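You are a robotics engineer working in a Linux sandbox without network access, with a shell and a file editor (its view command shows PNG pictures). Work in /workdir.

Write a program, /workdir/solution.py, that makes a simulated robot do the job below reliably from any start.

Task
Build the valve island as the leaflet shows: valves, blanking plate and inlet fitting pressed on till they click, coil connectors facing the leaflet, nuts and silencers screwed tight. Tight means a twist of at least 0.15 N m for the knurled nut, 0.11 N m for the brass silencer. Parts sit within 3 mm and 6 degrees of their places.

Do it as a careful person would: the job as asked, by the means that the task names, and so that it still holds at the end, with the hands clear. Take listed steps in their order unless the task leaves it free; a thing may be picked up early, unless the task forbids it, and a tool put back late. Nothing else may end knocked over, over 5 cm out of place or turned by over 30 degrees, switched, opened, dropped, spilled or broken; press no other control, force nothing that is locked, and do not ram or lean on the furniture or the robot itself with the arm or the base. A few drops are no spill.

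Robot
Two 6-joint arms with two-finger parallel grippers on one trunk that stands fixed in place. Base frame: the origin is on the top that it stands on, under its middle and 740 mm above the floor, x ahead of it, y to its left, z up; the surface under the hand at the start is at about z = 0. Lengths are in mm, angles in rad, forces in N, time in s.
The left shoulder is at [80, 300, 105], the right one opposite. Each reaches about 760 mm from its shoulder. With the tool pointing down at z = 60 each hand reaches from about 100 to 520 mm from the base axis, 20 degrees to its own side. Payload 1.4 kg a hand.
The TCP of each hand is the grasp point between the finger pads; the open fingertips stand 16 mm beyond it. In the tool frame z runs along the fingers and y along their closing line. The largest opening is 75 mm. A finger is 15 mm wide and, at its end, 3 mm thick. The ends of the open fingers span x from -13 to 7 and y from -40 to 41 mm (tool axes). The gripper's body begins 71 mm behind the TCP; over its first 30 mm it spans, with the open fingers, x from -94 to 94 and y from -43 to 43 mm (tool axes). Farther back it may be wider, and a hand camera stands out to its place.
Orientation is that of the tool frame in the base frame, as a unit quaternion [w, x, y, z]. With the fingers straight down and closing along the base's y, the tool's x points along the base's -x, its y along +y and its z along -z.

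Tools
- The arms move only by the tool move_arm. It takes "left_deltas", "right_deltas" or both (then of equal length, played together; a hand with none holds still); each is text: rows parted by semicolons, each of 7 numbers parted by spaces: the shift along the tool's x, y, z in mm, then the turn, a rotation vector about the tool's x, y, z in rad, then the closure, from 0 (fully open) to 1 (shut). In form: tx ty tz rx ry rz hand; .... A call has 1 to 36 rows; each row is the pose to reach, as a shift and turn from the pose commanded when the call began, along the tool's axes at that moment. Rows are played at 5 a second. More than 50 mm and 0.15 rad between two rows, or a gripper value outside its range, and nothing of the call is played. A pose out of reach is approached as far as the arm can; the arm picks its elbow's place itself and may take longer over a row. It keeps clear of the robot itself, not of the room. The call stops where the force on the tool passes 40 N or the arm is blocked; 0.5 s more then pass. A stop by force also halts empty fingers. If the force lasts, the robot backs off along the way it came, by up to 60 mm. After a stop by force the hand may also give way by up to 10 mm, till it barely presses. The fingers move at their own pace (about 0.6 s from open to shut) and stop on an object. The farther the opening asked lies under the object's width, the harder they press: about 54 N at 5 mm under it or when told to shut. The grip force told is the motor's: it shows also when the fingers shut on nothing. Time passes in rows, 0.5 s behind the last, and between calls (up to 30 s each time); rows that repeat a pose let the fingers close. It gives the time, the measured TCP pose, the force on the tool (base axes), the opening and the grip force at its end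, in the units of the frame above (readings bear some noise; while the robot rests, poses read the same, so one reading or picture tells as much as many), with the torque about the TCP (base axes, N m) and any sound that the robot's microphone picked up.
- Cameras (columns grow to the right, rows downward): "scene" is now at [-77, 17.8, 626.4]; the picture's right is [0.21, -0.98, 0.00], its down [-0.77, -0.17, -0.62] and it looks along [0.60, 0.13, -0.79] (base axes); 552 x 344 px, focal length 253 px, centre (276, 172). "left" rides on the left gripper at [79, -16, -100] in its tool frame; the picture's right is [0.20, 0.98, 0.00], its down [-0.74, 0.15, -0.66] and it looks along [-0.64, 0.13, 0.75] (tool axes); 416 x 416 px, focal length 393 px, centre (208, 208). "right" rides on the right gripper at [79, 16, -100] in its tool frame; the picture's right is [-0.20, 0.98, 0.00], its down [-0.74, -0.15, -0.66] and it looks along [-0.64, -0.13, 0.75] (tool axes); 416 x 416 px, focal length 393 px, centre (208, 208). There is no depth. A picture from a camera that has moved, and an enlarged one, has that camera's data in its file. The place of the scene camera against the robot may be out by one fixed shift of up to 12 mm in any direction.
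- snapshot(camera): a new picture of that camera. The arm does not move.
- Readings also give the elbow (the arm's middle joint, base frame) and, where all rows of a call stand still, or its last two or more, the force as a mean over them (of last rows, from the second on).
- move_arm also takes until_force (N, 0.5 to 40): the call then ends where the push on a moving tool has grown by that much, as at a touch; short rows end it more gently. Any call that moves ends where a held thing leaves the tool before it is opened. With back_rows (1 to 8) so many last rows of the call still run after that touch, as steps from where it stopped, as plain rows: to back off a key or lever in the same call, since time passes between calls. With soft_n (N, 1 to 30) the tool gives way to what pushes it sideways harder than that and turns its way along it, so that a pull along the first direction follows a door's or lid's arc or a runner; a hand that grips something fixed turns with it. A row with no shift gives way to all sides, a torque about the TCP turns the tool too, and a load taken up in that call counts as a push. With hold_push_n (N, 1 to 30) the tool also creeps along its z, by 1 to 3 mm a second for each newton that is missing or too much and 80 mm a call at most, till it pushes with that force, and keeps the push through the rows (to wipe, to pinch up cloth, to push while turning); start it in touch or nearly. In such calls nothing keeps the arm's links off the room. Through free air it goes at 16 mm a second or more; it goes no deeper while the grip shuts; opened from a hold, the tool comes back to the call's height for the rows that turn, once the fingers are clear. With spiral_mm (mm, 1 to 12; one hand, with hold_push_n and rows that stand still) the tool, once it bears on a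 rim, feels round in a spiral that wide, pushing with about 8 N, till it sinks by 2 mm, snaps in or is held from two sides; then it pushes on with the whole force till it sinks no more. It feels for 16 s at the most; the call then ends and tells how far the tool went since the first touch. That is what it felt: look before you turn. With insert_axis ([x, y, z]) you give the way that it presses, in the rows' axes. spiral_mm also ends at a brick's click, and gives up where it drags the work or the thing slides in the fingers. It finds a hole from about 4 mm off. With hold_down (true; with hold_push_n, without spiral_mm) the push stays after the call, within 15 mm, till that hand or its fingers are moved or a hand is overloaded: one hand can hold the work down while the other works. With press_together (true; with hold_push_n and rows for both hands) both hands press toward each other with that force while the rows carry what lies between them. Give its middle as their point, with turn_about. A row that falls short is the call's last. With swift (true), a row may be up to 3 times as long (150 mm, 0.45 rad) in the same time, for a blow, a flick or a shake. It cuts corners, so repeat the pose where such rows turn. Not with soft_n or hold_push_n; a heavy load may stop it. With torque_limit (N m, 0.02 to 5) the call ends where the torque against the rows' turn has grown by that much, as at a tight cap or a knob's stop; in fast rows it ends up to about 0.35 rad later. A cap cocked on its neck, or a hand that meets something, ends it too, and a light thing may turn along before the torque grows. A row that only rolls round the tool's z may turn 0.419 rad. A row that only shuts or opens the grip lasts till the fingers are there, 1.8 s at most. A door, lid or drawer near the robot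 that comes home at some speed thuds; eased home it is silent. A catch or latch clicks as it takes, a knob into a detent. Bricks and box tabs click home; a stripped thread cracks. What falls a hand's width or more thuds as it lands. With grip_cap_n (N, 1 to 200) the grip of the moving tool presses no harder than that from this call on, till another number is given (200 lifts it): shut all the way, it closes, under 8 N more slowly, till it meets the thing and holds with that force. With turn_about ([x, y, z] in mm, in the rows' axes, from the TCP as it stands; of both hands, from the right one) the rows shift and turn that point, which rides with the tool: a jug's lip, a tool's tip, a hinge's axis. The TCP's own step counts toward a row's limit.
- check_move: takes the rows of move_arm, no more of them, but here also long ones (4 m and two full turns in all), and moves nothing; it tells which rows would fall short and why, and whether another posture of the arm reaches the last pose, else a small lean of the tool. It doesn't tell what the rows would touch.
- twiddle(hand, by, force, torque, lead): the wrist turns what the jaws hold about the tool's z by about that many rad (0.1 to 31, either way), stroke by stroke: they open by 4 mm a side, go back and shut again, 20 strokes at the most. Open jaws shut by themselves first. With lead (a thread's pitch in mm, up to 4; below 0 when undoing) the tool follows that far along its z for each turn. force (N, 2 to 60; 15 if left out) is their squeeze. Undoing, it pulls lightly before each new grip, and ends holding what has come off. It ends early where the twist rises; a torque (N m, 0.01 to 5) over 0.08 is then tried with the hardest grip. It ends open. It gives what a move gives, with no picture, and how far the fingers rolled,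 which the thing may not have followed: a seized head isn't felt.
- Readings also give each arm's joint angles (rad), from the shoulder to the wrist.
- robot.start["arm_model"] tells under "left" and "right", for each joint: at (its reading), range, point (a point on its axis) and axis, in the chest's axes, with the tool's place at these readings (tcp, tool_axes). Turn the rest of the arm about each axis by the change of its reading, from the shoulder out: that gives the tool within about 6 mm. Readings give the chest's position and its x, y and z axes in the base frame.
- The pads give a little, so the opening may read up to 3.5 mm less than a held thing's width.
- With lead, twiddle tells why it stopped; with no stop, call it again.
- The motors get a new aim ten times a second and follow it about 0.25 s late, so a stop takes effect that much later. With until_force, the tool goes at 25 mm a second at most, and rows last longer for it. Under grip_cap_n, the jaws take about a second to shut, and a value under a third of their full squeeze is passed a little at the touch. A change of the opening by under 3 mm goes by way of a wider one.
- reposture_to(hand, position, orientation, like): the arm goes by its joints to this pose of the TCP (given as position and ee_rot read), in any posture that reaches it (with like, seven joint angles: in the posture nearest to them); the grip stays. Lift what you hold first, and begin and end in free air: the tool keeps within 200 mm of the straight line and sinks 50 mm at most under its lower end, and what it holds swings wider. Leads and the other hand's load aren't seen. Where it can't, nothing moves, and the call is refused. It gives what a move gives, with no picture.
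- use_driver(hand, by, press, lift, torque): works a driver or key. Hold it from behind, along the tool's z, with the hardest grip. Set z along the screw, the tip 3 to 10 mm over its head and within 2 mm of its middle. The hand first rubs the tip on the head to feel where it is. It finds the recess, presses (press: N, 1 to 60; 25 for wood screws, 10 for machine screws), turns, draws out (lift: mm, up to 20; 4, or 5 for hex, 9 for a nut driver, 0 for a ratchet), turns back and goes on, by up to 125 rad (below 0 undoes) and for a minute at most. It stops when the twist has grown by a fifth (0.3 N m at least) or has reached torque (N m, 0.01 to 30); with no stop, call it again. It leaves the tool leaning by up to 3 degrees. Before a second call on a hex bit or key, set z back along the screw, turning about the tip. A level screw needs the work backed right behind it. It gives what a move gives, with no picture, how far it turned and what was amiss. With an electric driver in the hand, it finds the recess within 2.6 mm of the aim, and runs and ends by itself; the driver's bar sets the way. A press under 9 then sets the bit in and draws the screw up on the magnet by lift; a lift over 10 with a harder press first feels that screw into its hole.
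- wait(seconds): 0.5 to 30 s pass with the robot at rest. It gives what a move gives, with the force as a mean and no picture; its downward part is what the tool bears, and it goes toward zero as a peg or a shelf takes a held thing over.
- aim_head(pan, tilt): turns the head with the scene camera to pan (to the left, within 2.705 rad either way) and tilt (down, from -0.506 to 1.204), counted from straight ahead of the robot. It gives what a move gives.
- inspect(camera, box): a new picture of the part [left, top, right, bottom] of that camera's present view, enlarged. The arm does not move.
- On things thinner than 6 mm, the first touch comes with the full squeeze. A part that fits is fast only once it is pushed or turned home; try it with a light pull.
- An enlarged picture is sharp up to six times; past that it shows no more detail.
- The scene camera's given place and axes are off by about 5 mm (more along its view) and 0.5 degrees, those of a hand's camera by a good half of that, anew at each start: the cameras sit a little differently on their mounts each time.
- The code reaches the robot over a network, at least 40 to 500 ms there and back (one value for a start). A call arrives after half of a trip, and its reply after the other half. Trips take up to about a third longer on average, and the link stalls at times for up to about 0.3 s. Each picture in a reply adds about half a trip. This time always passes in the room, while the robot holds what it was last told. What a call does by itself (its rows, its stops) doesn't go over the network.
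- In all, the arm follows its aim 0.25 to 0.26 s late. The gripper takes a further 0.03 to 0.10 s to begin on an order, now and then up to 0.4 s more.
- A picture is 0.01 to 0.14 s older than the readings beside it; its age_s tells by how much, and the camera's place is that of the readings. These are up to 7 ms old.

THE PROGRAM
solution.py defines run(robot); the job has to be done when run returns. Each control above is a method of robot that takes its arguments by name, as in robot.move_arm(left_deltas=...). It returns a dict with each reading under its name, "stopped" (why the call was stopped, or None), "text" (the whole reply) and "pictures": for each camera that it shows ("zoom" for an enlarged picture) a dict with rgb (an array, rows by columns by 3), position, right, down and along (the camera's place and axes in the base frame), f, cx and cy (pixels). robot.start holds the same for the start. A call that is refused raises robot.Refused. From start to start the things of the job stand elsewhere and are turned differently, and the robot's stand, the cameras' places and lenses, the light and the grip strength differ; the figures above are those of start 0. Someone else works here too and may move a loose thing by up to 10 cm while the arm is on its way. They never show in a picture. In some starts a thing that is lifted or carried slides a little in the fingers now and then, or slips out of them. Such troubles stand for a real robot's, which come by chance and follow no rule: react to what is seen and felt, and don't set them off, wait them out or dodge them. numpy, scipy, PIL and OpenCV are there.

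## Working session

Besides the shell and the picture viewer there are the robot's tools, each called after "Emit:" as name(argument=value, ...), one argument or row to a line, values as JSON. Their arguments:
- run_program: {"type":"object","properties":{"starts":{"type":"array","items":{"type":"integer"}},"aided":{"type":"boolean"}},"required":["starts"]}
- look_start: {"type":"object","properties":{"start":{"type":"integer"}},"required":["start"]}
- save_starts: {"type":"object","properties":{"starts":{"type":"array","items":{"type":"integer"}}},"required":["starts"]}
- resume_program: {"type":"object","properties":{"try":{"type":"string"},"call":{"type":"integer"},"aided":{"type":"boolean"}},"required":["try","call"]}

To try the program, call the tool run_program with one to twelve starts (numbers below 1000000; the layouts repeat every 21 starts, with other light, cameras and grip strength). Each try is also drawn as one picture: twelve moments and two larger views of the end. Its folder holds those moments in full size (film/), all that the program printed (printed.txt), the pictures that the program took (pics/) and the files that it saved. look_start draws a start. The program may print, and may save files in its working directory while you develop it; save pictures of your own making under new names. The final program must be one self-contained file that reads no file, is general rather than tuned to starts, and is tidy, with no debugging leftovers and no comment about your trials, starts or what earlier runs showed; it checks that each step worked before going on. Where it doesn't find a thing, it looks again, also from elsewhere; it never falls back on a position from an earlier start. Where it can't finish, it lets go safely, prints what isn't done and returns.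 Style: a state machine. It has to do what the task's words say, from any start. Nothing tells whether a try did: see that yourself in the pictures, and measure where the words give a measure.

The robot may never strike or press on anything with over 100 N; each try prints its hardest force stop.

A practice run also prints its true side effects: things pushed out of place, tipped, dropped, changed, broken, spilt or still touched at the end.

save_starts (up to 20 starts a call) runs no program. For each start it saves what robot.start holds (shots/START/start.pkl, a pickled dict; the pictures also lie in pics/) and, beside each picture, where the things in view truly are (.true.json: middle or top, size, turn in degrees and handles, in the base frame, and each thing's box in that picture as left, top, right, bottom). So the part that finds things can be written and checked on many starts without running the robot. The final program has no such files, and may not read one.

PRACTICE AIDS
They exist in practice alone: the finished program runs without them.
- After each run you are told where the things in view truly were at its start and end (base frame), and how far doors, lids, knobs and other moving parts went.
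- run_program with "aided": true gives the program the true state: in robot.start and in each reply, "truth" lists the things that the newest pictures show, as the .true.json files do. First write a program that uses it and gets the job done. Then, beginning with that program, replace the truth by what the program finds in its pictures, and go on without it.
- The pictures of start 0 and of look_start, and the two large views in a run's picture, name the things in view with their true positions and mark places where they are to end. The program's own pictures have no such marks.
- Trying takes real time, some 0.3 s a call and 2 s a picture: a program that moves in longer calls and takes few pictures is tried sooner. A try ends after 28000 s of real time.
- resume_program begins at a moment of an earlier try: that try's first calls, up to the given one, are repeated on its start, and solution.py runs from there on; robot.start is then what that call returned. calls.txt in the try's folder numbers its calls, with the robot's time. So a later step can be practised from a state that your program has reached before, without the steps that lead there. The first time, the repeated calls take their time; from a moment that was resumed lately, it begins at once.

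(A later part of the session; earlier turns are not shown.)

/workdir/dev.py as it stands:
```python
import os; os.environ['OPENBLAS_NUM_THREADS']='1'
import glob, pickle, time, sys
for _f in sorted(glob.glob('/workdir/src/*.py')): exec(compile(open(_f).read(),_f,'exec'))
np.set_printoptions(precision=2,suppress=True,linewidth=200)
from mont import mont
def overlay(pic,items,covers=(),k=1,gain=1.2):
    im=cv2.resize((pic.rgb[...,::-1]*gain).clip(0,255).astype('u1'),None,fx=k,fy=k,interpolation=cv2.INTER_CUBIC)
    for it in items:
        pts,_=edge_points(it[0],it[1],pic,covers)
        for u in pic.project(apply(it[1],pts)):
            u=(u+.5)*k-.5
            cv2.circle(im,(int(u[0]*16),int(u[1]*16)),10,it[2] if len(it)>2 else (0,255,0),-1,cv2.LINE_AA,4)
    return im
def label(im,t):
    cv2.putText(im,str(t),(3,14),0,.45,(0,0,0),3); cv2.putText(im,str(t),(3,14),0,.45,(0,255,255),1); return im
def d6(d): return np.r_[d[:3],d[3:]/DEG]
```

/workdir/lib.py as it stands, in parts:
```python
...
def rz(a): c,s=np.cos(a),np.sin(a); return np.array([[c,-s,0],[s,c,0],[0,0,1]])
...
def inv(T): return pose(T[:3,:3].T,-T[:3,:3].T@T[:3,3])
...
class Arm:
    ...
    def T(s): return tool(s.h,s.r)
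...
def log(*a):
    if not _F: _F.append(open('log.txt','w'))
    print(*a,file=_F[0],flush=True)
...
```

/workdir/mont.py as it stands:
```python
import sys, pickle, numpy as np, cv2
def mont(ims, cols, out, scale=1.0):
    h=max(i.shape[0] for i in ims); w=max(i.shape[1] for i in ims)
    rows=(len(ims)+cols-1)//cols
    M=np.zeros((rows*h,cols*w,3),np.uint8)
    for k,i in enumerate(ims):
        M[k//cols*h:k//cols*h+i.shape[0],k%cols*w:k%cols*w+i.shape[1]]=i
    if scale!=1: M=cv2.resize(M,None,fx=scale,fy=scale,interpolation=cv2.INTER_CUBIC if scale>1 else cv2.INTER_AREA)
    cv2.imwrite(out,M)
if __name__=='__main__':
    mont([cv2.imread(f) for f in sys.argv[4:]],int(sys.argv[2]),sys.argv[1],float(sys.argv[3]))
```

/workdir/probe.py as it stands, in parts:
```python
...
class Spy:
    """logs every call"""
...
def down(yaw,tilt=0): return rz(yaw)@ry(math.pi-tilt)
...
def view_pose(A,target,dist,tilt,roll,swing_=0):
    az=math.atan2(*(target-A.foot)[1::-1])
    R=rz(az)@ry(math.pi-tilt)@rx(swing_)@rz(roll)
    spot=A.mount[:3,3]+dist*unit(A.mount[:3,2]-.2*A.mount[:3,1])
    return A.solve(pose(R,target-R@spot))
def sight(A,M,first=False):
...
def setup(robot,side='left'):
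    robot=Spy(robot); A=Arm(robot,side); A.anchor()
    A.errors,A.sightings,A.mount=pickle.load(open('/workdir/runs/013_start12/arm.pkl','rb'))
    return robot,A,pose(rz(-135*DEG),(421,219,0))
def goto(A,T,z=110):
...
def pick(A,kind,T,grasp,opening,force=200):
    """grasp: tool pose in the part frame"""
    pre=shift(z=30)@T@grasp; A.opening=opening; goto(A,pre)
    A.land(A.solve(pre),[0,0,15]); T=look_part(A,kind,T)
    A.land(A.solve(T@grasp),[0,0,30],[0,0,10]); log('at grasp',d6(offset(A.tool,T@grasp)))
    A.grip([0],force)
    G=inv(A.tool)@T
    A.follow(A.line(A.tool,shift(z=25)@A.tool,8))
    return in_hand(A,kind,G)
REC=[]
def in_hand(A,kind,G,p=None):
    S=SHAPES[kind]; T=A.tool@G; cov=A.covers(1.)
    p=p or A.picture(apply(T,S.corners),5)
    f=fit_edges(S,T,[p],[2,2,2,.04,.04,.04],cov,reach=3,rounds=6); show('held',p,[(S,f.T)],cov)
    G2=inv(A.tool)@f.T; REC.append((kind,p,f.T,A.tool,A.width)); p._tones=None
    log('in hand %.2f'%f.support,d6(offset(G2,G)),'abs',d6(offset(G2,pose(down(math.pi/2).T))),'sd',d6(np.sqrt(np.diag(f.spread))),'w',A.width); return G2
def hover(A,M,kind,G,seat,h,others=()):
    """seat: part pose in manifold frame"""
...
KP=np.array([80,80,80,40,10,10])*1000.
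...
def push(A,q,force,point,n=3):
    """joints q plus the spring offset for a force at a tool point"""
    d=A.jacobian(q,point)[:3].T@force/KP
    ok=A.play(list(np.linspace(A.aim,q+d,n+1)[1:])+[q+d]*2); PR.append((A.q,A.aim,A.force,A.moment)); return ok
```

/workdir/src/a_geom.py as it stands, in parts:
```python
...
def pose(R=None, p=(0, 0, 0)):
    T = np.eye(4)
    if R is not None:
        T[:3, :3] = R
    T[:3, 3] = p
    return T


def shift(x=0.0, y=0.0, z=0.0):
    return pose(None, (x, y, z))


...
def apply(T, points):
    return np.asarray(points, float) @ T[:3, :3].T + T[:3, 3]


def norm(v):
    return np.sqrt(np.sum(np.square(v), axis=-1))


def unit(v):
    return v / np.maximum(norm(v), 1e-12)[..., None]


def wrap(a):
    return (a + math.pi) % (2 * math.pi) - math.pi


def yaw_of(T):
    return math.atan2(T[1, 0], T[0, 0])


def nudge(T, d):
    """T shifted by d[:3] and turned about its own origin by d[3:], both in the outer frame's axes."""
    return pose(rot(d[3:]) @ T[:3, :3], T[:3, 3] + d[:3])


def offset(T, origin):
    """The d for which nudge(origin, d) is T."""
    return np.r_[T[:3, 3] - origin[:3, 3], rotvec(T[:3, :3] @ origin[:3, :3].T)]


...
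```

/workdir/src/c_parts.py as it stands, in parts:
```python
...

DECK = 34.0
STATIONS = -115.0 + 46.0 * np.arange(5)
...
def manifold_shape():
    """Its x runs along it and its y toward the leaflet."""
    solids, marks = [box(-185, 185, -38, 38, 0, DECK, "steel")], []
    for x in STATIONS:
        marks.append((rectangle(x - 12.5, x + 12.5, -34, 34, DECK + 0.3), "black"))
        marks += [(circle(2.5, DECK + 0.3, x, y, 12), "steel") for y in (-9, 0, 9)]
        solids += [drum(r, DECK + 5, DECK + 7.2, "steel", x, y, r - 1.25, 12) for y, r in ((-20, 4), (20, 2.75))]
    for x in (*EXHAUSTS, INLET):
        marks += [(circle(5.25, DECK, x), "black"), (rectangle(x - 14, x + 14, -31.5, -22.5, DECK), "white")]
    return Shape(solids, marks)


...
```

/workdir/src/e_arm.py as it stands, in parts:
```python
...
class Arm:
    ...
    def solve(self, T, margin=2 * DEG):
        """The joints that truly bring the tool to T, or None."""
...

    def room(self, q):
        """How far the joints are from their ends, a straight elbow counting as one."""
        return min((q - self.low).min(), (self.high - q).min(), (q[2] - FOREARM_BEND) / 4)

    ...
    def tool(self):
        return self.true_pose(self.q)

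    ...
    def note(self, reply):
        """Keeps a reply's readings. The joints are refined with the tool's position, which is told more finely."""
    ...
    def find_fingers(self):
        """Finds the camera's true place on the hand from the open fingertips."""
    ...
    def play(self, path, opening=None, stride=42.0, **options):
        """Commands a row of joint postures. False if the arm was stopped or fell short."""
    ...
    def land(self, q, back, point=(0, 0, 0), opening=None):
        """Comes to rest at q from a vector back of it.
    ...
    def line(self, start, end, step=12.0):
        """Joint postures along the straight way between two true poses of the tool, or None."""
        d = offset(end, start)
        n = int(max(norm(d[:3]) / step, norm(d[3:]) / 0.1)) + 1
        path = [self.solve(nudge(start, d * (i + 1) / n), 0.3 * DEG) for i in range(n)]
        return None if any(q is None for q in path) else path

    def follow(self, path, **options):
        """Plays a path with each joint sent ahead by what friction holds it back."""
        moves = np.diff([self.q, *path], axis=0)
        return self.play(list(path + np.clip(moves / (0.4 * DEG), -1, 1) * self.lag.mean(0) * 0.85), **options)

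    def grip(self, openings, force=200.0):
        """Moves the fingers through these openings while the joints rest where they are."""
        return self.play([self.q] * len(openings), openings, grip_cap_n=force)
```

```bash
cd /workdir; d=$(ls -d runs/*|tail -1); cat $d/log.txt; python3 mont.py tmp/a.png 4 1 $d/o*.png
```

```text
   #1 reposture_to {} t 0.8 F [0.4, -0.2, -0.3] M [-0.01, 0.0, -0.01] w 75.1 0.0 
   #2 move_arm {} t 3.1 F [1.3, 0.7, 0.7] M [0.08, 0.0, -0.02] w 44.1 0.1 
   #3 move_arm {} t 5.9 F [-1.1, 0.1, -0.7] M [0.04, -0.02, 0.07] w 44.1 0.2 
look red 0.51 0.76 [ 2.146  1.074 -2.655 -0.638 -0.429  0.707]
   #5 move_arm {} t 8.6 F [0.8, -0.9, 0.8] M [0.0, 0.03, 0.05] w 44.1 0.1 
at grasp [-2.61  -0.434 -2.387  0.054  0.394 -0.01 ]
   #6 move_arm {'grip_cap_n': 200} t 9.8 F [0.9, -0.6, 0.6] M [0.0, 0.04, -0.04] w 25.5 49.8 
   #7 move_arm {} t 11.2 F [0.2, -0.4, -3.0] M [0.02, -0.01, 0.01] w 25.5 50.0 
in hand 0.61 [-0.396 -1.582  1.27  -1.027 -0.598 -1.018] abs [ 0.871  0.21  22.711 -0.916 19.196 -1.256] sd [0.101 0.082 0.091 0.091 0.101 0.101] w 25.5
   #9 move_arm {} t 13.3 F [-2.2, -0.1, -2.5] M [0.04, 0.01, -0.06] w 25.5 49.9 
   #10 move_arm {} t 16.0 F [-3.2, -0.1, -2.1] M [-0.03, 0.01, 0.04] w 25.5 50.2 
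landed [-3.356  0.489 -1.898  0.166  0.762 -0.199]
in hand 0.68 [ 0.026 -0.396  0.755  0.244  0.464  0.734] abs [ 0.897 -0.187 23.465 -0.802 19.657 -0.484] sd [0.154 0.12  0.144 0.14  0.143 0.117] w 25.5
hover 0.98 man [ 0.383 -0.61   0.602 -0.377 -0.15  -0.012] err [ 2.417 -2.919 13.991 -1.482 -0.247 -0.965]
   #12 move_arm {} t 18.9 F [-3.6, 0.0, -1.9] M [-0.05, -0.03, 0.05] w 25.5 49.9 
landed [-0.751  0.692 -0.256  0.164  0.264 -0.112]
in hand 0.68 [ 0.035  0.186  0.025 -0.234  0.041 -0.221] abs [ 0.932 -0.    23.49  -0.996 19.698 -0.743] sd [0.164 0.125 0.139 0.139 0.148 0.121] w 25.5
hover 0.97 man [ 0.615 -0.511  0.372 -0.351 -0.204  0.011] err [ 0.045 -1.094 10.876 -0.365  0.02   0.153]
   #14 move_arm {} t 21.6 F [-2.3, 1.1, -2.0] M [-0.04, -0.02, 0.01] w 25.5 50.3 
landed [-0.987  0.238 -0.833  0.03   0.218  0.087]
in hand 0.69 [ 0.044 -0.075 -0.193  0.004 -0.073  0.138] abs [ 0.976 -0.075 23.297 -1.015 19.624 -0.606] sd [0.154 0.118 0.131 0.135 0.142 0.118] w 25.5
hover 0.96 man [ 0.466 -0.612  0.599 -0.397 -0.195  0.029] err [ 0.451 -0.905 10.161 -0.126 -0.052 -0.061]
   #16 move_arm {} t 24.3 F [-3.4, -0.3, -1.5] M [-0.03, 0.01, 0.01] w 25.5 50.7 
landed [-0.567  0.016 -1.1    0.297  0.138  0.16 ]
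in hand 0.68 [-0.01  -0.017 -0.043  0.093 -0.041 -0.057] abs [ 0.966 -0.092 23.254 -0.913 19.584 -0.647] sd [0.151 0.115 0.133 0.138 0.142 0.119] w 25.5
hover 0.96 man [ 0.6   -0.521  0.46  -0.297 -0.219  0.009] err [ 0.494 -0.52   9.98  -0.215 -0.082  0.204]
   #18 move_arm {} t 26.4 F [1.4, 0.1, 1.5] M [-0.01, 0.01, -0.02] w 25.5 49.8 
down [ 0.616 -1.343  2.653 -0.197  0.075  0.234]
   #19 move_arm {} t 28.0 F [0.5, 1.0, 1.3] M [-0.18, -0.48, 0.04] w 25.5 50.0 heard: snap
push 4 [ 0.23  -1.671  1.475 -0.245  0.166  0.247]
   #20 move_arm {} t 29.5 F [-2.3, 0.1, 7.8] M [-0.02, -0.49, -0.01] w 25.5 49.8 
push 8 [ 0.137 -1.969  1.404 -0.36   0.058  0.267]
   #21 move_arm {} t 31.1 F [-1.3, 0.2, 12.7] M [-0.01, -0.37, 0.01] w 25.5 50.5 
push 12 [-0.497 -2.913  1.431 -0.446  0.128  0.393]
   #22 move_arm {} t 32.7 F [-0.5, -0.9, 17.5] M [-0.08, -0.41, -0.04] w 25.5 50.1 
push 16 [-0.184 -3.179  1.28  -0.575  0.139  0.373]
   #23 move_arm {} t 34.2 F [-4.1, 0.5, 20.7] M [-0.17, -0.59, -0.08] w 25.5 50.0 
push 20 [ 0.087 -3.331  1.063 -0.647  0.08   0.357]
   #24 move_arm {} t 35.8 F [-1.5, 1.0, 25.0] M [-0.16, -0.46, -0.17] w 25.5 50.2 
push 25 [ 2.072 -5.016 -3.229 -1.24  -0.437  0.353]
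   #25 move_arm {} t 37.3 F [-3.7, 0.1, 30.8] M [-0.17, -0.46, -0.11] w 25.5 50.2 
push 30 [ 2.763 -5.481 -4.35  -1.499 -0.589  0.278]
time_s: 37.3
left_position: [456.3, 275.2, 54.1]
left_ee_rot: [0.09, 0.365, 0.922, -0.093]
left_ft_force: [-3.7, 0.1, 30.8]
left_mean force: [-2.81, 0.97, 31.47]
left_moment: [-0.17, -0.46, -0.11]
left_gripper_width: 25.5
left_grasp_force: 50.2
left_joint angles: [0.035, 0.531, 0.0, 1.415, 1.086, 1.335, -0.705]
left_elbow: [213.9, 295.0, 333.1]
right_position: [387.2, -219.5, 122.5]
right_ee_rot: [-0.012, -0.004, 1.0, 0.003]
right_ft_force: [0.7, 0.1, 0.2]
right_mean force: [0.21, 0.28, -0.09]
right_moment: [0.03, 0.01, -0.02]
right_gripper_width: 75.1
right_grasp_force: 0.0
right_joint angles: [0.209, 0.445, 0.0, 1.292, 1.426, 1.562, 0.201]
right_elbow: [191.0, -272.0, 343.0]
left joints allow a turn about the tool's z of: [1.222, -2.793]
chest position: [0.1, -0.1, 105.0]
chest axes: [[1.0, 0.0, 0.0005], [0.0, 1.0, 0.0003], [-0.0005, -0.0003, 1.0]]
head pan, tilt: [0.483, 0.991]
   #26 move_arm {} t 39.3 F [-0.3, 0.2, 2.2] M [-0.01, -0.15, -0.03] w 25.5 49.8 
rest [ 0.485 -1.59   1.447 -0.155  0.274  0.254]
in hand 0.63 [-0.305 -0.088 -0.149  0.101 -0.528  0.201] abs [ 0.66  -0.179 23.105 -0.845 19.055 -0.435] sd [0.109 0.082 0.089 0.103 0.11  0.086] w 25.5
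   #28 move_arm {'grip_cap_n': 200.0} t 40.7 F [0.2, 0.1, 0.2] M [0.0, 0.03, -0.01] w 35.7 0.0 
   #29 move_arm {} t 42.4 F [-0.5, -0.2, -1.2] M [0.0, -0.03, 0.01] w 35.7 0.0 
look red 0.56 0.70 [-1.264  1.005  1.942  0.226 -0.15   0.044]
[{'name': 'red valve', 'centre': [466.0, 268.0, 73.0], 'size': [26.0, 70.0, 66.0], 'yaw': -135.0, 'tilt': 0, 'foot_top_z': [40.0, 106.0]}] [469.79 267.79  67.  ]
```

View /workdir/tmp/a.png

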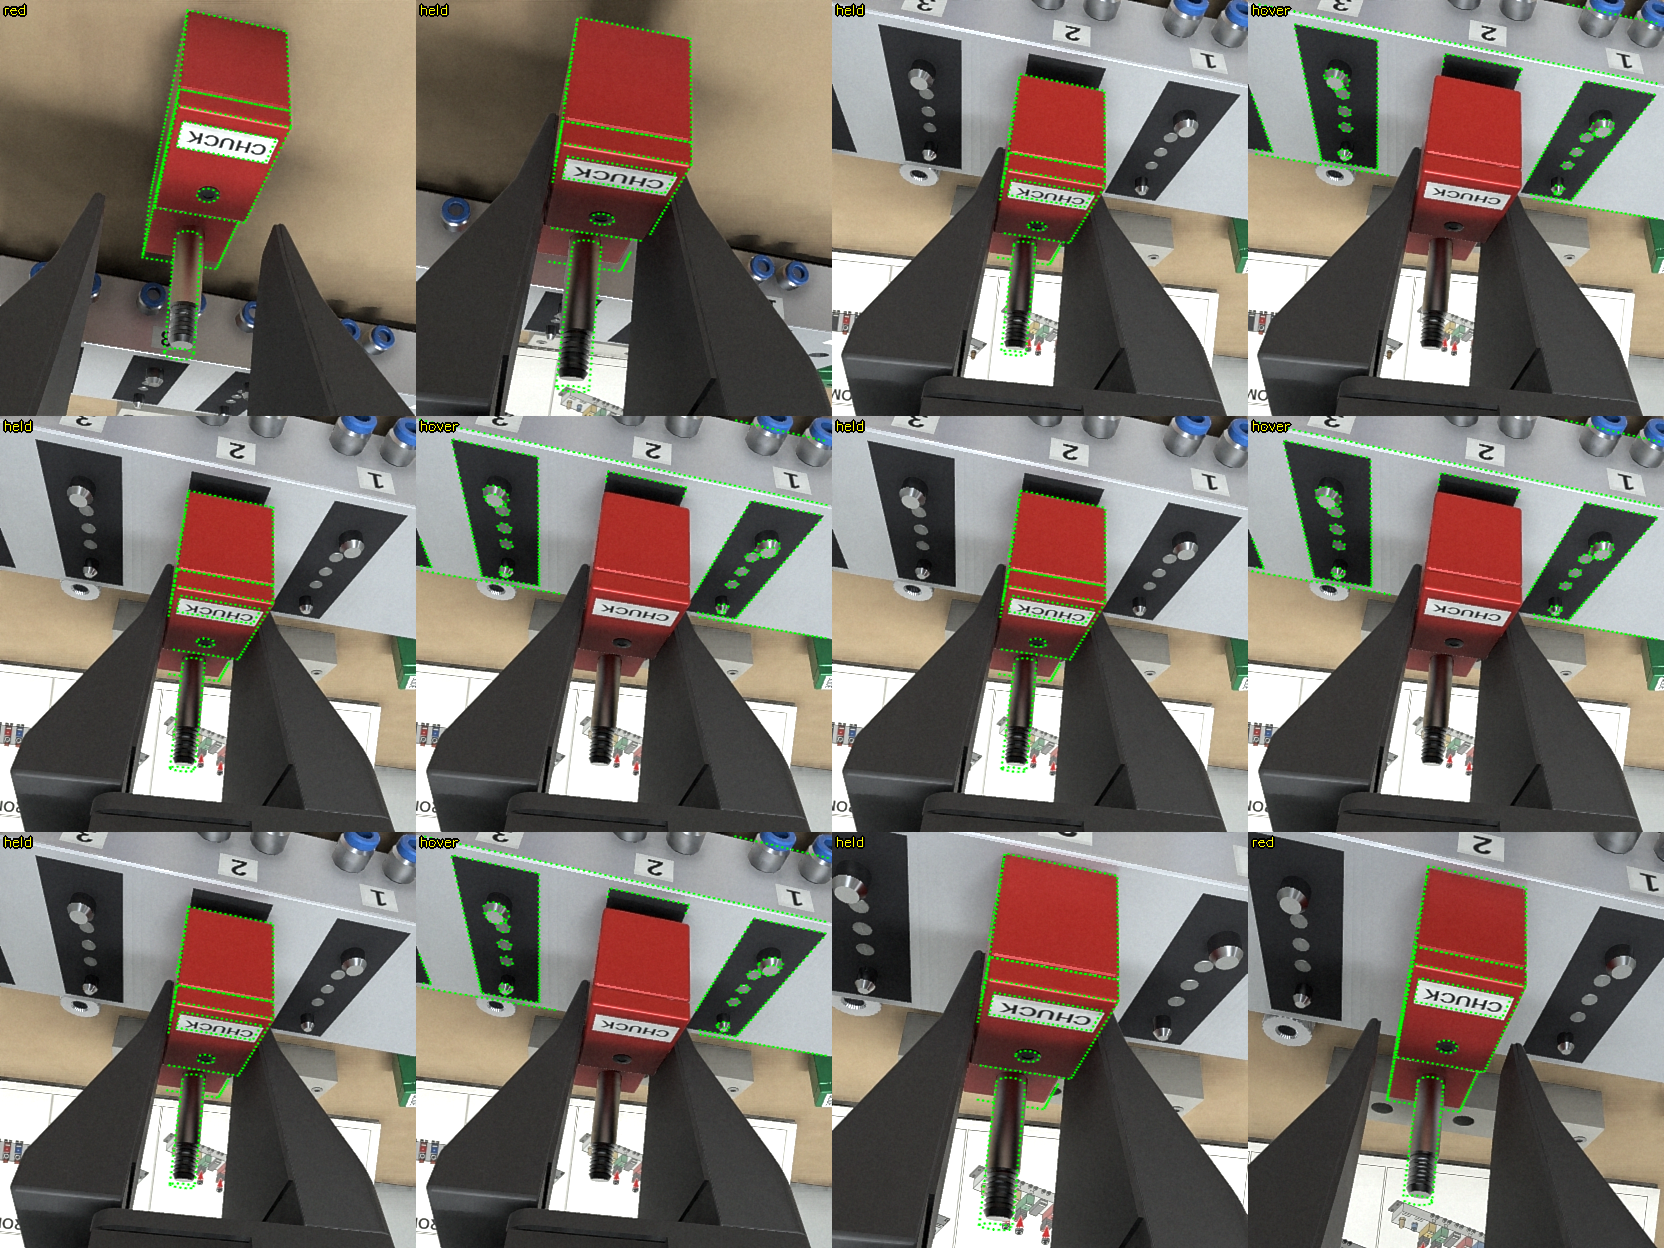

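```bash
cd /workdir; sed -i 's/^DECK = 34.0/DECK = 40.0/; s/box(-185, 185, -38, 38, 0, DECK/box(-185, 185, -38, 38, 6, DECK/' src/c_parts.py
python3 - <<'EOF'
s=open('/workdir/probe.py').read()
s=s.replace("""    A.errors,A.sightings,A.mount=pickle.load(open('/workdir/runs/013_start12/arm.pkl','rb'))
    return robot,A,pose(rz(-135*DEG),(421,219,0))""","""    M=pose(rz(-135*DEG),(417.2,219.2,0)); first=True
    for x,dist,tilt,roll in ((120,230,5,0),(-120,220,15,0),(60,200,20,-60)):
        A.play([view_pose(A,apply(M,[x,0,DECK]),dist,tilt*DEG,roll*DEG)])
        if first: log('fingers',A.find_fingers(),A.mount[:3,3])
        sight(A,M,first); first=False
    return robot,A,M
def truth(robot,name,near,side='left'):
    r=robot.snapshot(camera=side); ts=[t for t in r['truth'] if name in t['name']]
    if ts: t=min(ts,key=lambda t:norm(np.array(t['centre'])-near)); log('TRUTH',t['centre'],t['yaw'],t['tilt'],t['foot_top_z'],'vs',near)
def keep(A,*more): pickle.dump(({k:v for k,v in A.__dict__.items() if k!='robot'},more),open('state.pkl','wb')); pickle.dump(REC,open('rec.pkl','wb')); log('KEEP at',A.robot.n)
def resume(robot,d):
    robot=Spy(robot); A=Arm.__new__(Arm); s,more=pickle.load(open('/workdir/runs/%s/state.pkl'%d,'rb')); A.__dict__.update(s); A.robot=robot
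    return robot,A,*more""")
open('/workdir/probe.py','w').write(s)
EOF
cat > solution.py <<'EOF'
import sys; sys.path.insert(0,'/workdir')
from probe import *
def run(robot):
    robot,A,M=setup(robot)
    G=pick(A,'silencer',pose(rz((-172+60)*DEG),(303,-30,0)),pose(down(90*DEG,0),(0,0,33)),40)
    seat=pose(rz(20*DEG),(165,0,DECK))
    L,G=hover(A,M,'silencer',G,seat,4)
    A.follow(A.line(A.tool,shift(z=-8)@A.tool,2)); log('down',d6(offset(inv(L)@A.tool@G,seat)))
    for F in (4,8):
        push(A,A.q,-F*UP,G[:3,3]); log('push',F,d6(offset(inv(L)@A.tool@G,seat)))
    truth(robot,'silencer',(M@seat)[:3,3])
    G=in_hand(A,'silencer',G)
    push(A,A.q,-3*UP,G[:3,3])
    keep(A,M,L,G,seat)
    for i in range(4):
        A.note(robot.twiddle(hand='left',by=6.28,lead=1.5,torque=.16)); log('tw',d6(offset(inv(L)@A.tool@G,seat)))
        truth(robot,'silencer',(M@seat)[:3,3])
EOF
```

```text
(no output)
```

Emit:
run_program(
  starts=[12],
  aided=true,
)

```text
start 12: the program crashed; ended at 10 s after 10 calls; force stops 0; side effects: none; picture: runs/016_start12/film.png
truly, at the start (base frame, mm): solenoid coil middle [189.0, 86.0, 14.0], turned -86.0 degrees; solenoid coil middle [243.0, 239.0, 14.0], turned 96.0 degrees; solenoid coil middle [351.0, 70.0, 14.0], turned -71.0 degrees; solenoid coil middle [365.0, -156.0, 14.0], turned 155.0 degrees; blue valve middle [379.0, 493.0, 33.0], turned 15.0 degrees; knurled nut middle [120.0, -30.0, 8.0], turned -1.0 degrees; red valve middle [332.0, 321.0, 33.0], turned -131.0 degrees; knurled nut middle [479.0, 166.0, 8.0], turned -68.0 degrees; green valve middle [651.0, 332.0, 33.0], turned -19.0 degrees; knurled nut middle [155.0, -70.0, 8.0], turned 25.0 degrees; yellow valve middle [780.0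, 536.0, 33.0], turned 60.0 degrees; knurled nut middle [252.0, 28.0, 8.0], turned -178.0 degrees; brass silencer middle [699.0, 397.0, 22.0], turned -70.0 degrees; brass silencer middle [303.0, -30.0, 22.0], turned -172.0 degrees; blue inlet fitting middle [472.0, 387.0, 20.0], turned 91.0 degrees; blanking plate middle [538.0, 460.0, 8.0], turned 92.0 degrees
truly, at the end (base frame, mm): solenoid coil middle [189.0, 86.0, 14.0], turned -86.0 degrees; solenoid coil middle [243.0, 239.0, 14.0], turned 96.0 degrees; solenoid coil middle [351.0, 70.0, 14.0], turned -71.0 degrees; solenoid coil middle [365.0, -156.0, 14.0], turned 155.0 degrees; blue valve middle [379.0, 493.0, 33.0], turned 15.0 degrees; knurled nut middle [120.0, -30.0, 8.0], turned -1.0 degrees; red valve middle [332.0, 321.0, 33.0], turned -131.0 degrees; knurled nut middle [479.0, 166.0, 8.0], turned -68.0 degrees; green valve middle [651.0, 332.0, 33.0], turned -19.0 degrees; knurled nut middle [155.0, -70.0, 8.0], turned 25.0 degrees; yellow valve middle [780.0, 536.0, 33.0], turned 60.0 degrees; knurled nut middle [252.0, 28.0, 8.0], turned -178.0 degrees; brass silencer middle [699.0, 397.0, 22.0], turned -70.0 degrees; brass silencer middle [303.0, -30.0, 22.0], turned -172.0 degrees; blue inlet fitting middle [472.0, 387.0, 20.0], turned 91.0 degrees; blanking plate middle [538.0, 460.0, 8.0], turned 92.0 degrees
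Traceback (most recent call last):
  File "solution.py", line 5, in run
    G=pick(A,'silencer',pose(rz((-172+60)*DEG),(303,-30,0)),pose(down(90*DEG,0),(0,0,33)),40)
  File "/workdir/probe.py", line 76, in pick
    A.land(A.solve(pre),[0,0,15]); T=look_part(A,kind,T)
    ~~~~~~^^^^^^^^^^^^^^^^^^^^^^^
  File "/workdir/src/e_arm.py", line 239, in land
    run = self.run_up(q, np.asarray(back, float), point)
  File "/workdir/src/e_arm.py", line 225, in run_up
    J = self.jacobian(q, point)[:3]
        ~~~~~~~~~~~~~^^^^^^^^^^
  File "/workdir/src/e_arm.py", line 106, in jacobian
    here = self.true_pose(q) @ at
           ~~~~~~~~~~~~~~^^^
  File "/workdir/src/e_arm.py", line 88, in true_pose
    return pose(R, self.foot + errors[6:9] - R @ self.foot) @ self.read_pose(q + self.joint_errors(q, errors))
                                                                                 ~~~~~~~~~~~~~~~~~^^^^^^^^^^^
  File "/workdir/src/e_arm.py", line 81, in joint_errors
    upper, fore, hand = math.sin(q[1]), math.sin(q[1] + q[2] - FOREARM_BEND), math.sin(q[1] + q[2] + q[3])
                                 ~^^^
TypeError: 'NoneType' object is not subscriptable
```

```bash
cd /workdir; d=$(ls -d runs/*|tail -1); cat $d/log.txt; python3 mont.py tmp/a.png 4 .9 $(ls $d/o*.png | sed -n '4,5p;8,9p') $(ls $d/o*.png | tail -1) $(ls $d/pics/*left.png | tail -3)
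```

```text
   #1 reposture_to {} t 0.8 F [0.4, -0.2, -0.3] M [-0.01, 0.0, -0.01] w 75.1 0.0 
   #2 move_arm {} t 3.5 F [-2.5, 1.3, -1.5] M [0.04, -0.07, -0.03] w 75.1 0.1 
fingers True [ 79.049 -17.065 -97.393]
sight 0.43 0.96 [-4.737 -5.81   2.657 -1.284 -1.86  -0.973]
   err [-0.429 -0.424 -0.179 -5.538  0.208  0.506] [-24.271  -0.128  -0.062] [-0.026 -0.082 -0.004 -0.01  -0.    -0.001]
   #6 move_arm {} t 5.7 F [-2.8, -0.2, -2.4] M [-0.01, 0.0, 0.01] w 75.1 0.0 
sight 0.56 0.98 [-0.723  3.496 -0.478  0.275 -0.066 -0.457]
   err [-0.     0.071 -0.353 -6.075  0.339  1.149] [-28.451   0.228   2.724] [ 0.139  0.038 -0.    -0.001 -0.004 -0.015]
   #8 move_arm {} t 7.5 F [0.6, -0.6, 0.7] M [0.03, 0.0, 0.0] w 75.1 0.1 
sight 0.52 0.90 [ 0.91   1.29   0.492  0.141 -0.343 -0.201]
   err [-0.054  0.076 -0.636 -5.898  0.353  1.161] [-28.44    1.279   1.761] [ 0.214 -0.001 -0.001  0.152 -0.037 -0.101]
   #10 move_arm {} t 10.1 F [-2.7, 2.4, -1.6] M [0.0, -0.07, 0.0] w 40.0 0.0 
```

View /workdir/tmp/a.png

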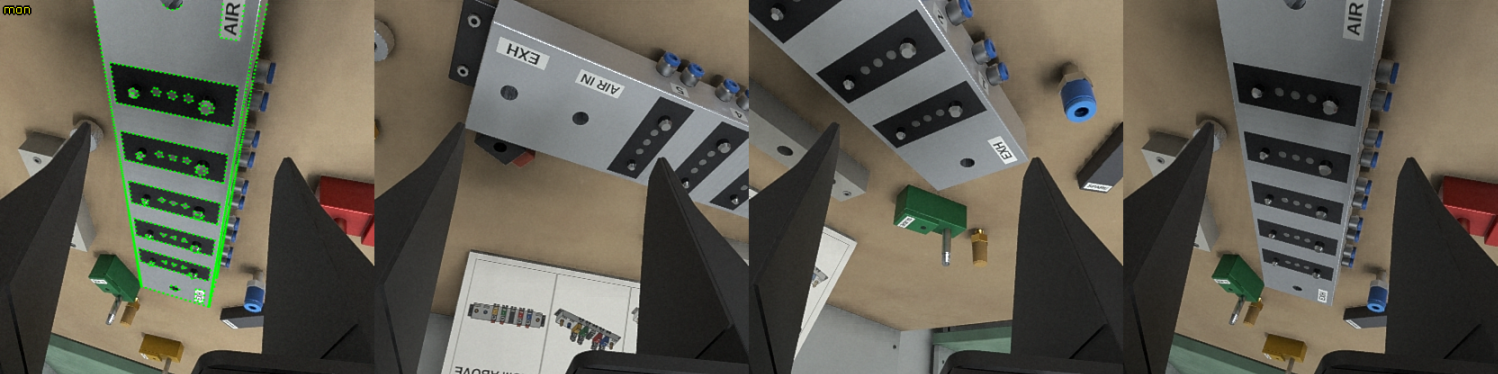

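```bash
cd /workdir; python3 - <<'EOF'
s=open('/workdir/src/e_arm.py').read()
s=s.replace('''    def room(self, q):''','''    def solve_leaning(self, T, margin=4 * DEG, most=50 * DEG):
        """Like solve, but the tool may lean away from the arm's foot as far as it has to."""
        across = np.cross(unit((T[:3, 3] - self.foot) * [1, 1, 0]), UP)
        for lean in np.arange(0, most, 2 * DEG):
            q = self.solve(nudge(T, np.r_[0, 0, 0, across * lean]), margin)
            if q is not None:
                return q
        return None

    def room(self, q):''')
open('/workdir/src/e_arm.py','w').write(s)
s=open('/workdir/probe.py').read()
s=s.replace("A.land(A.solve(pre),[0,0,15])","A.land(A.solve_leaning(pre),[0,0,15])")
s=s.replace("A.follow(A.line(A.tool,shift(z=25)@A.tool,8))","A.follow([A.solve_leaning(shift(z=z)@A.tool,DEG) for z in (8,16,25)])")
open('/workdir/probe.py','w').write(s)
EOF
sed -i 's/(-172+60)/(-172+120)/' solution.py
```

```text
(no output)
```

Emit:
run_program(
  starts=[12],
  aided=true,
)

```text
start 12: the program ran to its end; ended at 281 s after 35 calls; force stops 0; side effects: none; picture: runs/017_start12/film.png
truly, at the start (base frame, mm): solenoid coil middle [189.0, 86.0, 14.0], turned -86.0 degrees; solenoid coil middle [243.0, 239.0, 14.0], turned 96.0 degrees; solenoid coil middle [351.0, 70.0, 14.0], turned -71.0 degrees; solenoid coil middle [365.0, -156.0, 14.0], turned 155.0 degrees; blue valve middle [379.0, 493.0, 33.0], turned 15.0 degrees; knurled nut middle [120.0, -30.0, 8.0], turned -1.0 degrees; red valve middle [332.0, 321.0, 33.0], turned -131.0 degrees; knurled nut middle [479.0, 166.0, 8.0], turned -68.0 degrees; green valve middle [651.0, 332.0, 33.0], turned -19.0 degrees; knurled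 nut middle [155.0, -70.0, 8.0], turned 25.0 degrees; yellow valve middle [780.0, 536.0, 33.0], turned 60.0 degrees; knurled nut middle [252.0, 28.0, 8.0], turned -178.0 degrees; brass silencer middle [699.0, 397.0, 22.0], turned -70.0 degrees; brass silencer middle [303.0, -30.0, 22.0], turned -172.0 degrees; blue inlet fitting middle [472.0, 387.0, 20.0], turned 91.0 degrees; blanking plate middle [538.0, 460.0, 8.0], turned 92.0 degrees
truly, at the end (base frame, mm): solenoid coil middle [189.0, 86.0, 14.0], turned -86.0 degrees; solenoid coil middle [243.0, 239.0, 14.0], turned 96.0 degrees; solenoid coil middle [351.0, 70.0, 14.0], turned -71.0 degrees; solenoid coil middle [365.0, -156.0, 14.0], turned 155.0 degrees; knurled nut middle [120.0, -30.0, 8.0], turned -1.0 degrees; red valve middle [332.0, 321.0, 33.0], turned -131.0 degrees; knurled nut middle [479.0, 166.0, 8.0], turned -68.0 degrees; knurled nut middle [155.0, -70.0, 8.0], turned 25.0 degrees; yellow valve middle [780.0, 536.0, 33.0], turned 60.0 degrees; knurled nut middle [252.0, 28.0, 8.0], turned -178.0 degrees; brass silencer middle [301.0, 103.0, 53.0], turned 125.0 degrees; leaflet middle [703.0, 36.0, 133.0], turned -131.0 degrees
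```

```bash
cd /workdir; d=$(ls -d runs/*|tail -1); tail -n +12 $d/log.txt; python3 mont.py tmp/a.png 4 .9 $(ls $d/o*.png | sed -n '4,5p;8,9p') $(ls $d/o*.png | tail -1) $(ls $d/pics/*left.png | tail -3)
```

```text
   #10 move_arm {} t 9.8 F [-2.6, 1.9, -0.9] M [-0.02, -0.04, 0.01] w 40.0 0.0 
   #11 move_arm {} t 12.3 F [-1.8, 2.4, -0.8] M [-0.03, -0.01, 0.0] w 40.0 0.1 
look silencer 0.42 0.81 [-0.96  -2.26   3.755 -0.111  0.255  0.538]
   #13 move_arm {} t 15.0 F [-0.1, 0.5, 1.0] M [0.03, 0.04, -0.04] w 40.0 0.1 
at grasp [-0.031  0.744 -0.891 -0.156  0.043  0.005]
   #14 move_arm {'grip_cap_n': 200} t 16.3 F [-1.1, 0.9, 1.0] M [-0.02, 0.0, 0.0] w 15.4 50.3 
   #15 move_arm {} t 17.4 F [-0.4, -0.7, -1.6] M [0.01, -0.02, -0.02] w 15.4 49.8 
in hand 0.85 [-2.316  0.454  2.615  0.218  1.096  0.145] abs [-2.635  0.06  34.93   0.054  0.772  0.123] sd [0.098 0.123 0.263 0.174 0.142 0.391] w 15.4
   #17 move_arm {} t 20.1 F [2.5, -0.7, 0.1] M [-0.05, 0.0, 0.04] w 15.4 49.6 
   #18 move_arm {} t 22.7 F [0.0, -0.7, 0.6] M [0.03, -0.03, 0.03] w 15.4 49.9 
landed [-0.989  0.133 -2.229  0.313  0.289 -0.112]
in hand 0.79 [-0.251  0.155  0.426 -0.469  0.2    0.033] abs [-2.886  0.215 35.356 -0.415  0.972  0.153] sd [0.178 0.11  0.308 0.181 0.197 0.56 ] w 15.4
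hover 0.99 man [-0.365  0.529  0.35   0.231  0.232  0.237] err [ 0.486 -0.929  6.994 -0.447  0.392 -0.375]
   #20 move_arm {} t 25.4 F [-0.5, 0.1, 0.5] M [0.05, 0.04, 0.0] w 15.4 50.1 
landed [-0.144 -0.185 -1.702  0.264  0.302  0.075]
in hand 0.81 [ 0.056 -0.026 -0.071  0.024 -0.013 -0.081] abs [-2.83   0.19  35.285 -0.39   0.959  0.072] sd [0.174 0.115 0.304 0.19  0.189 0.556] w 15.4
hover 0.95 man [-0.142  0.417  0.324  0.211  0.164  0.183] err [ 0.33  -0.043  2.49  -0.441 -0.079  0.209]
   #22 move_arm {} t 27.0 F [0.1, 0.1, 2.2] M [0.03, 0.01, 0.0] w 15.4 49.7 
down [ 0.63   0.897 -2.413 -0.073  0.102  0.166]
   #23 move_arm {} t 28.6 F [0.6, 0.0, 0.2] M [0.0, 0.04, 0.01] w 15.4 50.2 
push 4 [ 0.548  0.312 -2.884 -0.209  0.091  0.095]
   #24 move_arm {} t 30.1 F [2.1, -1.2, 7.7] M [-0.16, 0.03, 0.02] w 15.4 50.2 
push 8 [-0.724  0.567 -5.048 -0.364  0.233  0.212]
TRUTH [301.0, 103.0, 57.0] 125.0 0 [36.0, 79.0] vs [300.527 102.527  40.   ]
in hand 0.79 [ 0.333 -0.253  0.006  0.68   0.676 -0.2  ] abs [-2.497 -0.064 35.291  0.292  1.636 -0.12 ] sd [0.112 0.072 0.198 0.122 0.127 0.348] w 15.4
   #27 move_arm {} t 31.9 F [-0.2, 0.1, 2.6] M [-0.07, 0.02, 0.01] w 15.4 49.7 
KEEP at 27
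   #28 twiddle {'by': 6.28, 'lead': 1.5, 'torque': 0.16} t 120.6 F [0.9, -1.4, 0.8] M [-0.05, -0.03, 0.03] w 74.5 0.1 fingers rolled: 5.725 | strokes: 7 | stopped: the twist at the wrist rose to the torque asked for
tw [  3.128   7.1   -16.131   0.508  -2.766  25.579]
TRUTH [301.0, 103.0, 55.0] 90.0 0 [34.0, 77.0] vs [300.527 102.527  40.   ]
   #30 twiddle {'by': 6.28, 'lead': 1.5, 'torque': 0.16} t 206.6 F [-1.3, 1.4, 0.1] M [0.0, 0.01, 0.04] w 75.1 0.1 fingers rolled: 6.283 | strokes: 5
tw [ -0.791  -0.027 -15.982   0.204  -3.007  22.546]
TRUTH [301.0, 103.0, 54.0] 55.0 0 [32.0, 75.0] vs [300.527 102.527  40.   ]
   #32 twiddle {'by': 6.28, 'lead': 1.5, 'torque': 0.16} t 265.2 F [-1.4, 0.7, 0.1] M [-0.03, 0.02, -0.06] w 75.1 0.1 fingers rolled: 4.416 | strokes: 4 | stopped: the twist at the wrist rose to the torque asked for
tw [  4.915   5.118 -15.662   1.065  -0.822 -57.963]
TRUTH [301.0, 103.0, 53.0] 129.0 0 [31.0, 74.0] vs [300.527 102.527  40.   ]
   #34 twiddle {'by': 6.28, 'lead': 1.5, 'torque': 0.16} t 280.5 F [0.2, 0.3, -0.3] M [0.01, -0.01, -0.02] w 28.7 0.0 fingers rolled: 0.017 | strokes: 2 | stopped: the twist at the wrist rose to the torque asked for
tw [  5.926   6.065 -16.038   1.319  -0.852 -63.54 ]
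TRUTH [301.0, 103.0, 53.0] 125.0 0 [31.0, 74.0] vs [300.527 102.527  40.   ]
```

View /workdir/tmp/a.png

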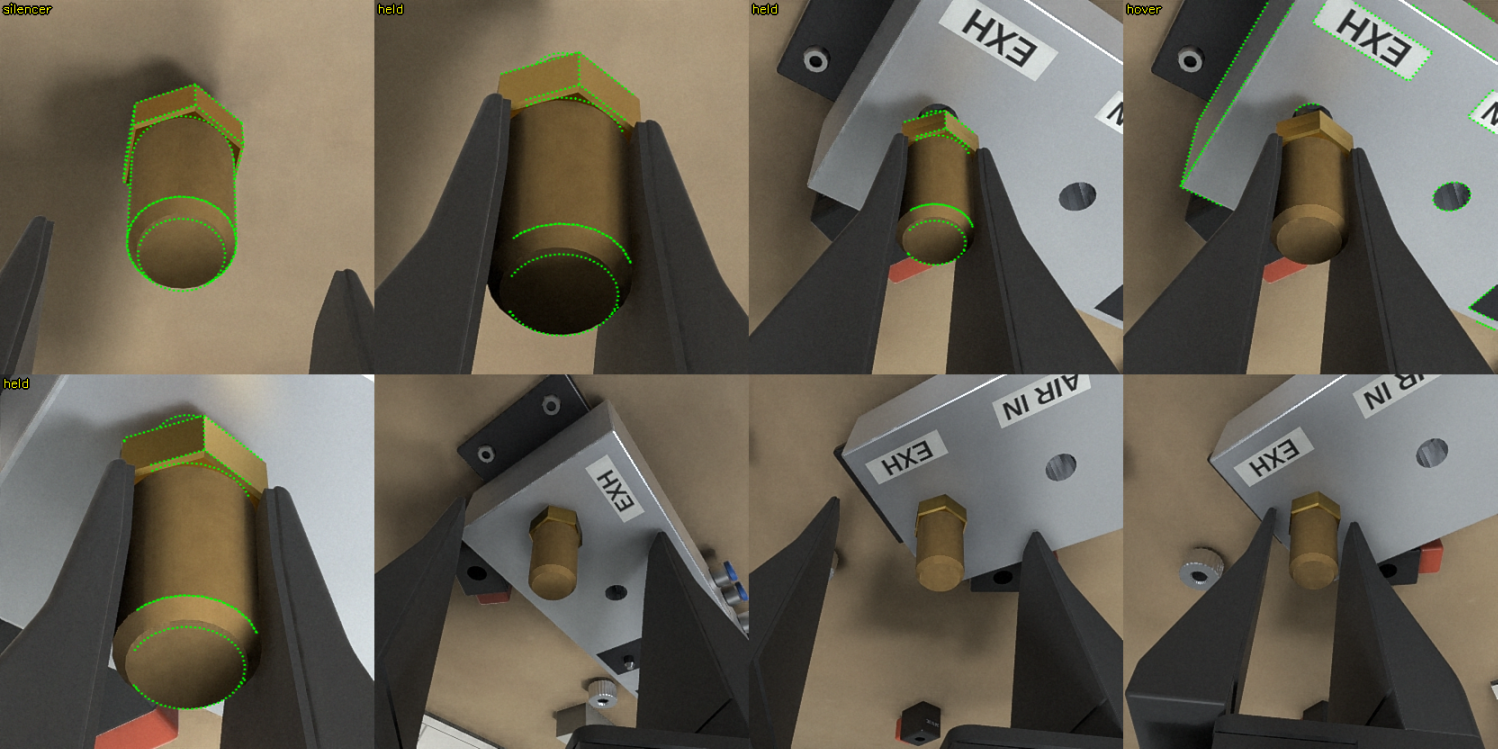

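```bash
cd /workdir
cat > solution.py <<'EOF'
import sys; sys.path.insert(0,'/workdir')
from probe import *
def run(robot):
    robot,A,M,L,G,seat=resume(robot,'017_start12')
    c=(L@seat)[:3,3]; az=math.atan2(*(c-A.foot)[1::-1]); z=A.tool[2,3]
    def at(psi,z): return A.solve(pose(down(az+psi*DEG),(c[0],c[1],z)))
    psi=wrap(yaw_of(A.tool)+math.pi-az)/DEG
    for i,cap in enumerate((10,10,10,10,10,10,10,10,6,15,20,25,30,40,200)):
        end=-90 if i<8 else psi-40
        if i: A.grip([0],cap)
        z1=max(z-.8,67)
        n=int((psi-end)/7.5)+1
        A.follow([at(a,b) for a,b in zip(np.linspace(psi,end,n+1)[1:],np.linspace(z,z1,n))],grip_cap_n=cap); z=z1
        log('stroke',i,cap,'lag',(A.aim-A.q)/DEG,'pos',A.tool[:3,3]-c)
        A.grip([30]); psi=90 if i<7 else 0
        A.follow([at(a,z) for a in np.linspace(end,psi,10)[1:]])
        log('back pos',A.tool[:3,3]-c)
        truth(robot,'silencer',c)
EOF
```

```text
(no output)
```

Emit:
resume_program(
  try="017_start12",
  call=27,
  aided=true,
)

```text
start 12: the program ran to its end; ended at 184 s after 74 calls; force stops 0; side effects: none; picture: runs/018_start12/film.png
truly, at the start (base frame, mm): solenoid coil middle [189.0, 86.0, 14.0], turned -86.0 degrees; solenoid coil middle [243.0, 239.0, 14.0], turned 96.0 degrees; solenoid coil middle [351.0, 70.0, 14.0], turned -71.0 degrees; solenoid coil middle [365.0, -156.0, 14.0], turned 155.0 degrees; blue valve middle [379.0, 493.0, 33.0], turned 15.0 degrees; knurled nut middle [120.0, -30.0, 8.0], turned -1.0 degrees; red valve middle [332.0, 321.0, 33.0], turned -131.0 degrees; knurled nut middle [479.0, 166.0, 8.0], turned -68.0 degrees; green valve middle [651.0, 332.0, 33.0], turned -19.0 degrees; knurled nut middle [155.0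, -70.0, 8.0], turned 25.0 degrees; yellow valve middle [780.0, 536.0, 33.0], turned 60.0 degrees; knurled nut middle [252.0, 28.0, 8.0], turned -178.0 degrees; brass silencer middle [699.0, 397.0, 22.0], turned -70.0 degrees; brass silencer middle [303.0, -30.0, 22.0], turned -172.0 degrees; blue inlet fitting middle [472.0, 387.0, 20.0], turned 91.0 degrees; blanking plate middle [538.0, 460.0, 8.0], turned 92.0 degrees
truly, at the end (base frame, mm): solenoid coil middle [189.0, 86.0, 14.0], turned -86.0 degrees; solenoid coil middle [243.0, 239.0, 14.0], turned 96.0 degrees; solenoid coil middle [351.0, 70.0, 14.0], turned -71.0 degrees; solenoid coil middle [365.0, -156.0, 14.0], turned 155.0 degrees; knurled nut middle [120.0, -30.0, 8.0], turned -1.0 degrees; red valve middle [332.0, 321.0, 33.0], turned -131.0 degrees; knurled nut middle [479.0, 166.0, 8.0], turned -68.0 degrees; knurled nut middle [155.0, -70.0, 8.0], turned 25.0 degrees; knurled nut middle [252.0, 28.0, 8.0], turned -178.0 degrees; brass silencer middle [301.0, 103.0, 53.0], turned 125.0 degrees; leaflet middle [703.0, 36.0, 133.0], turned -131.0 degrees
```

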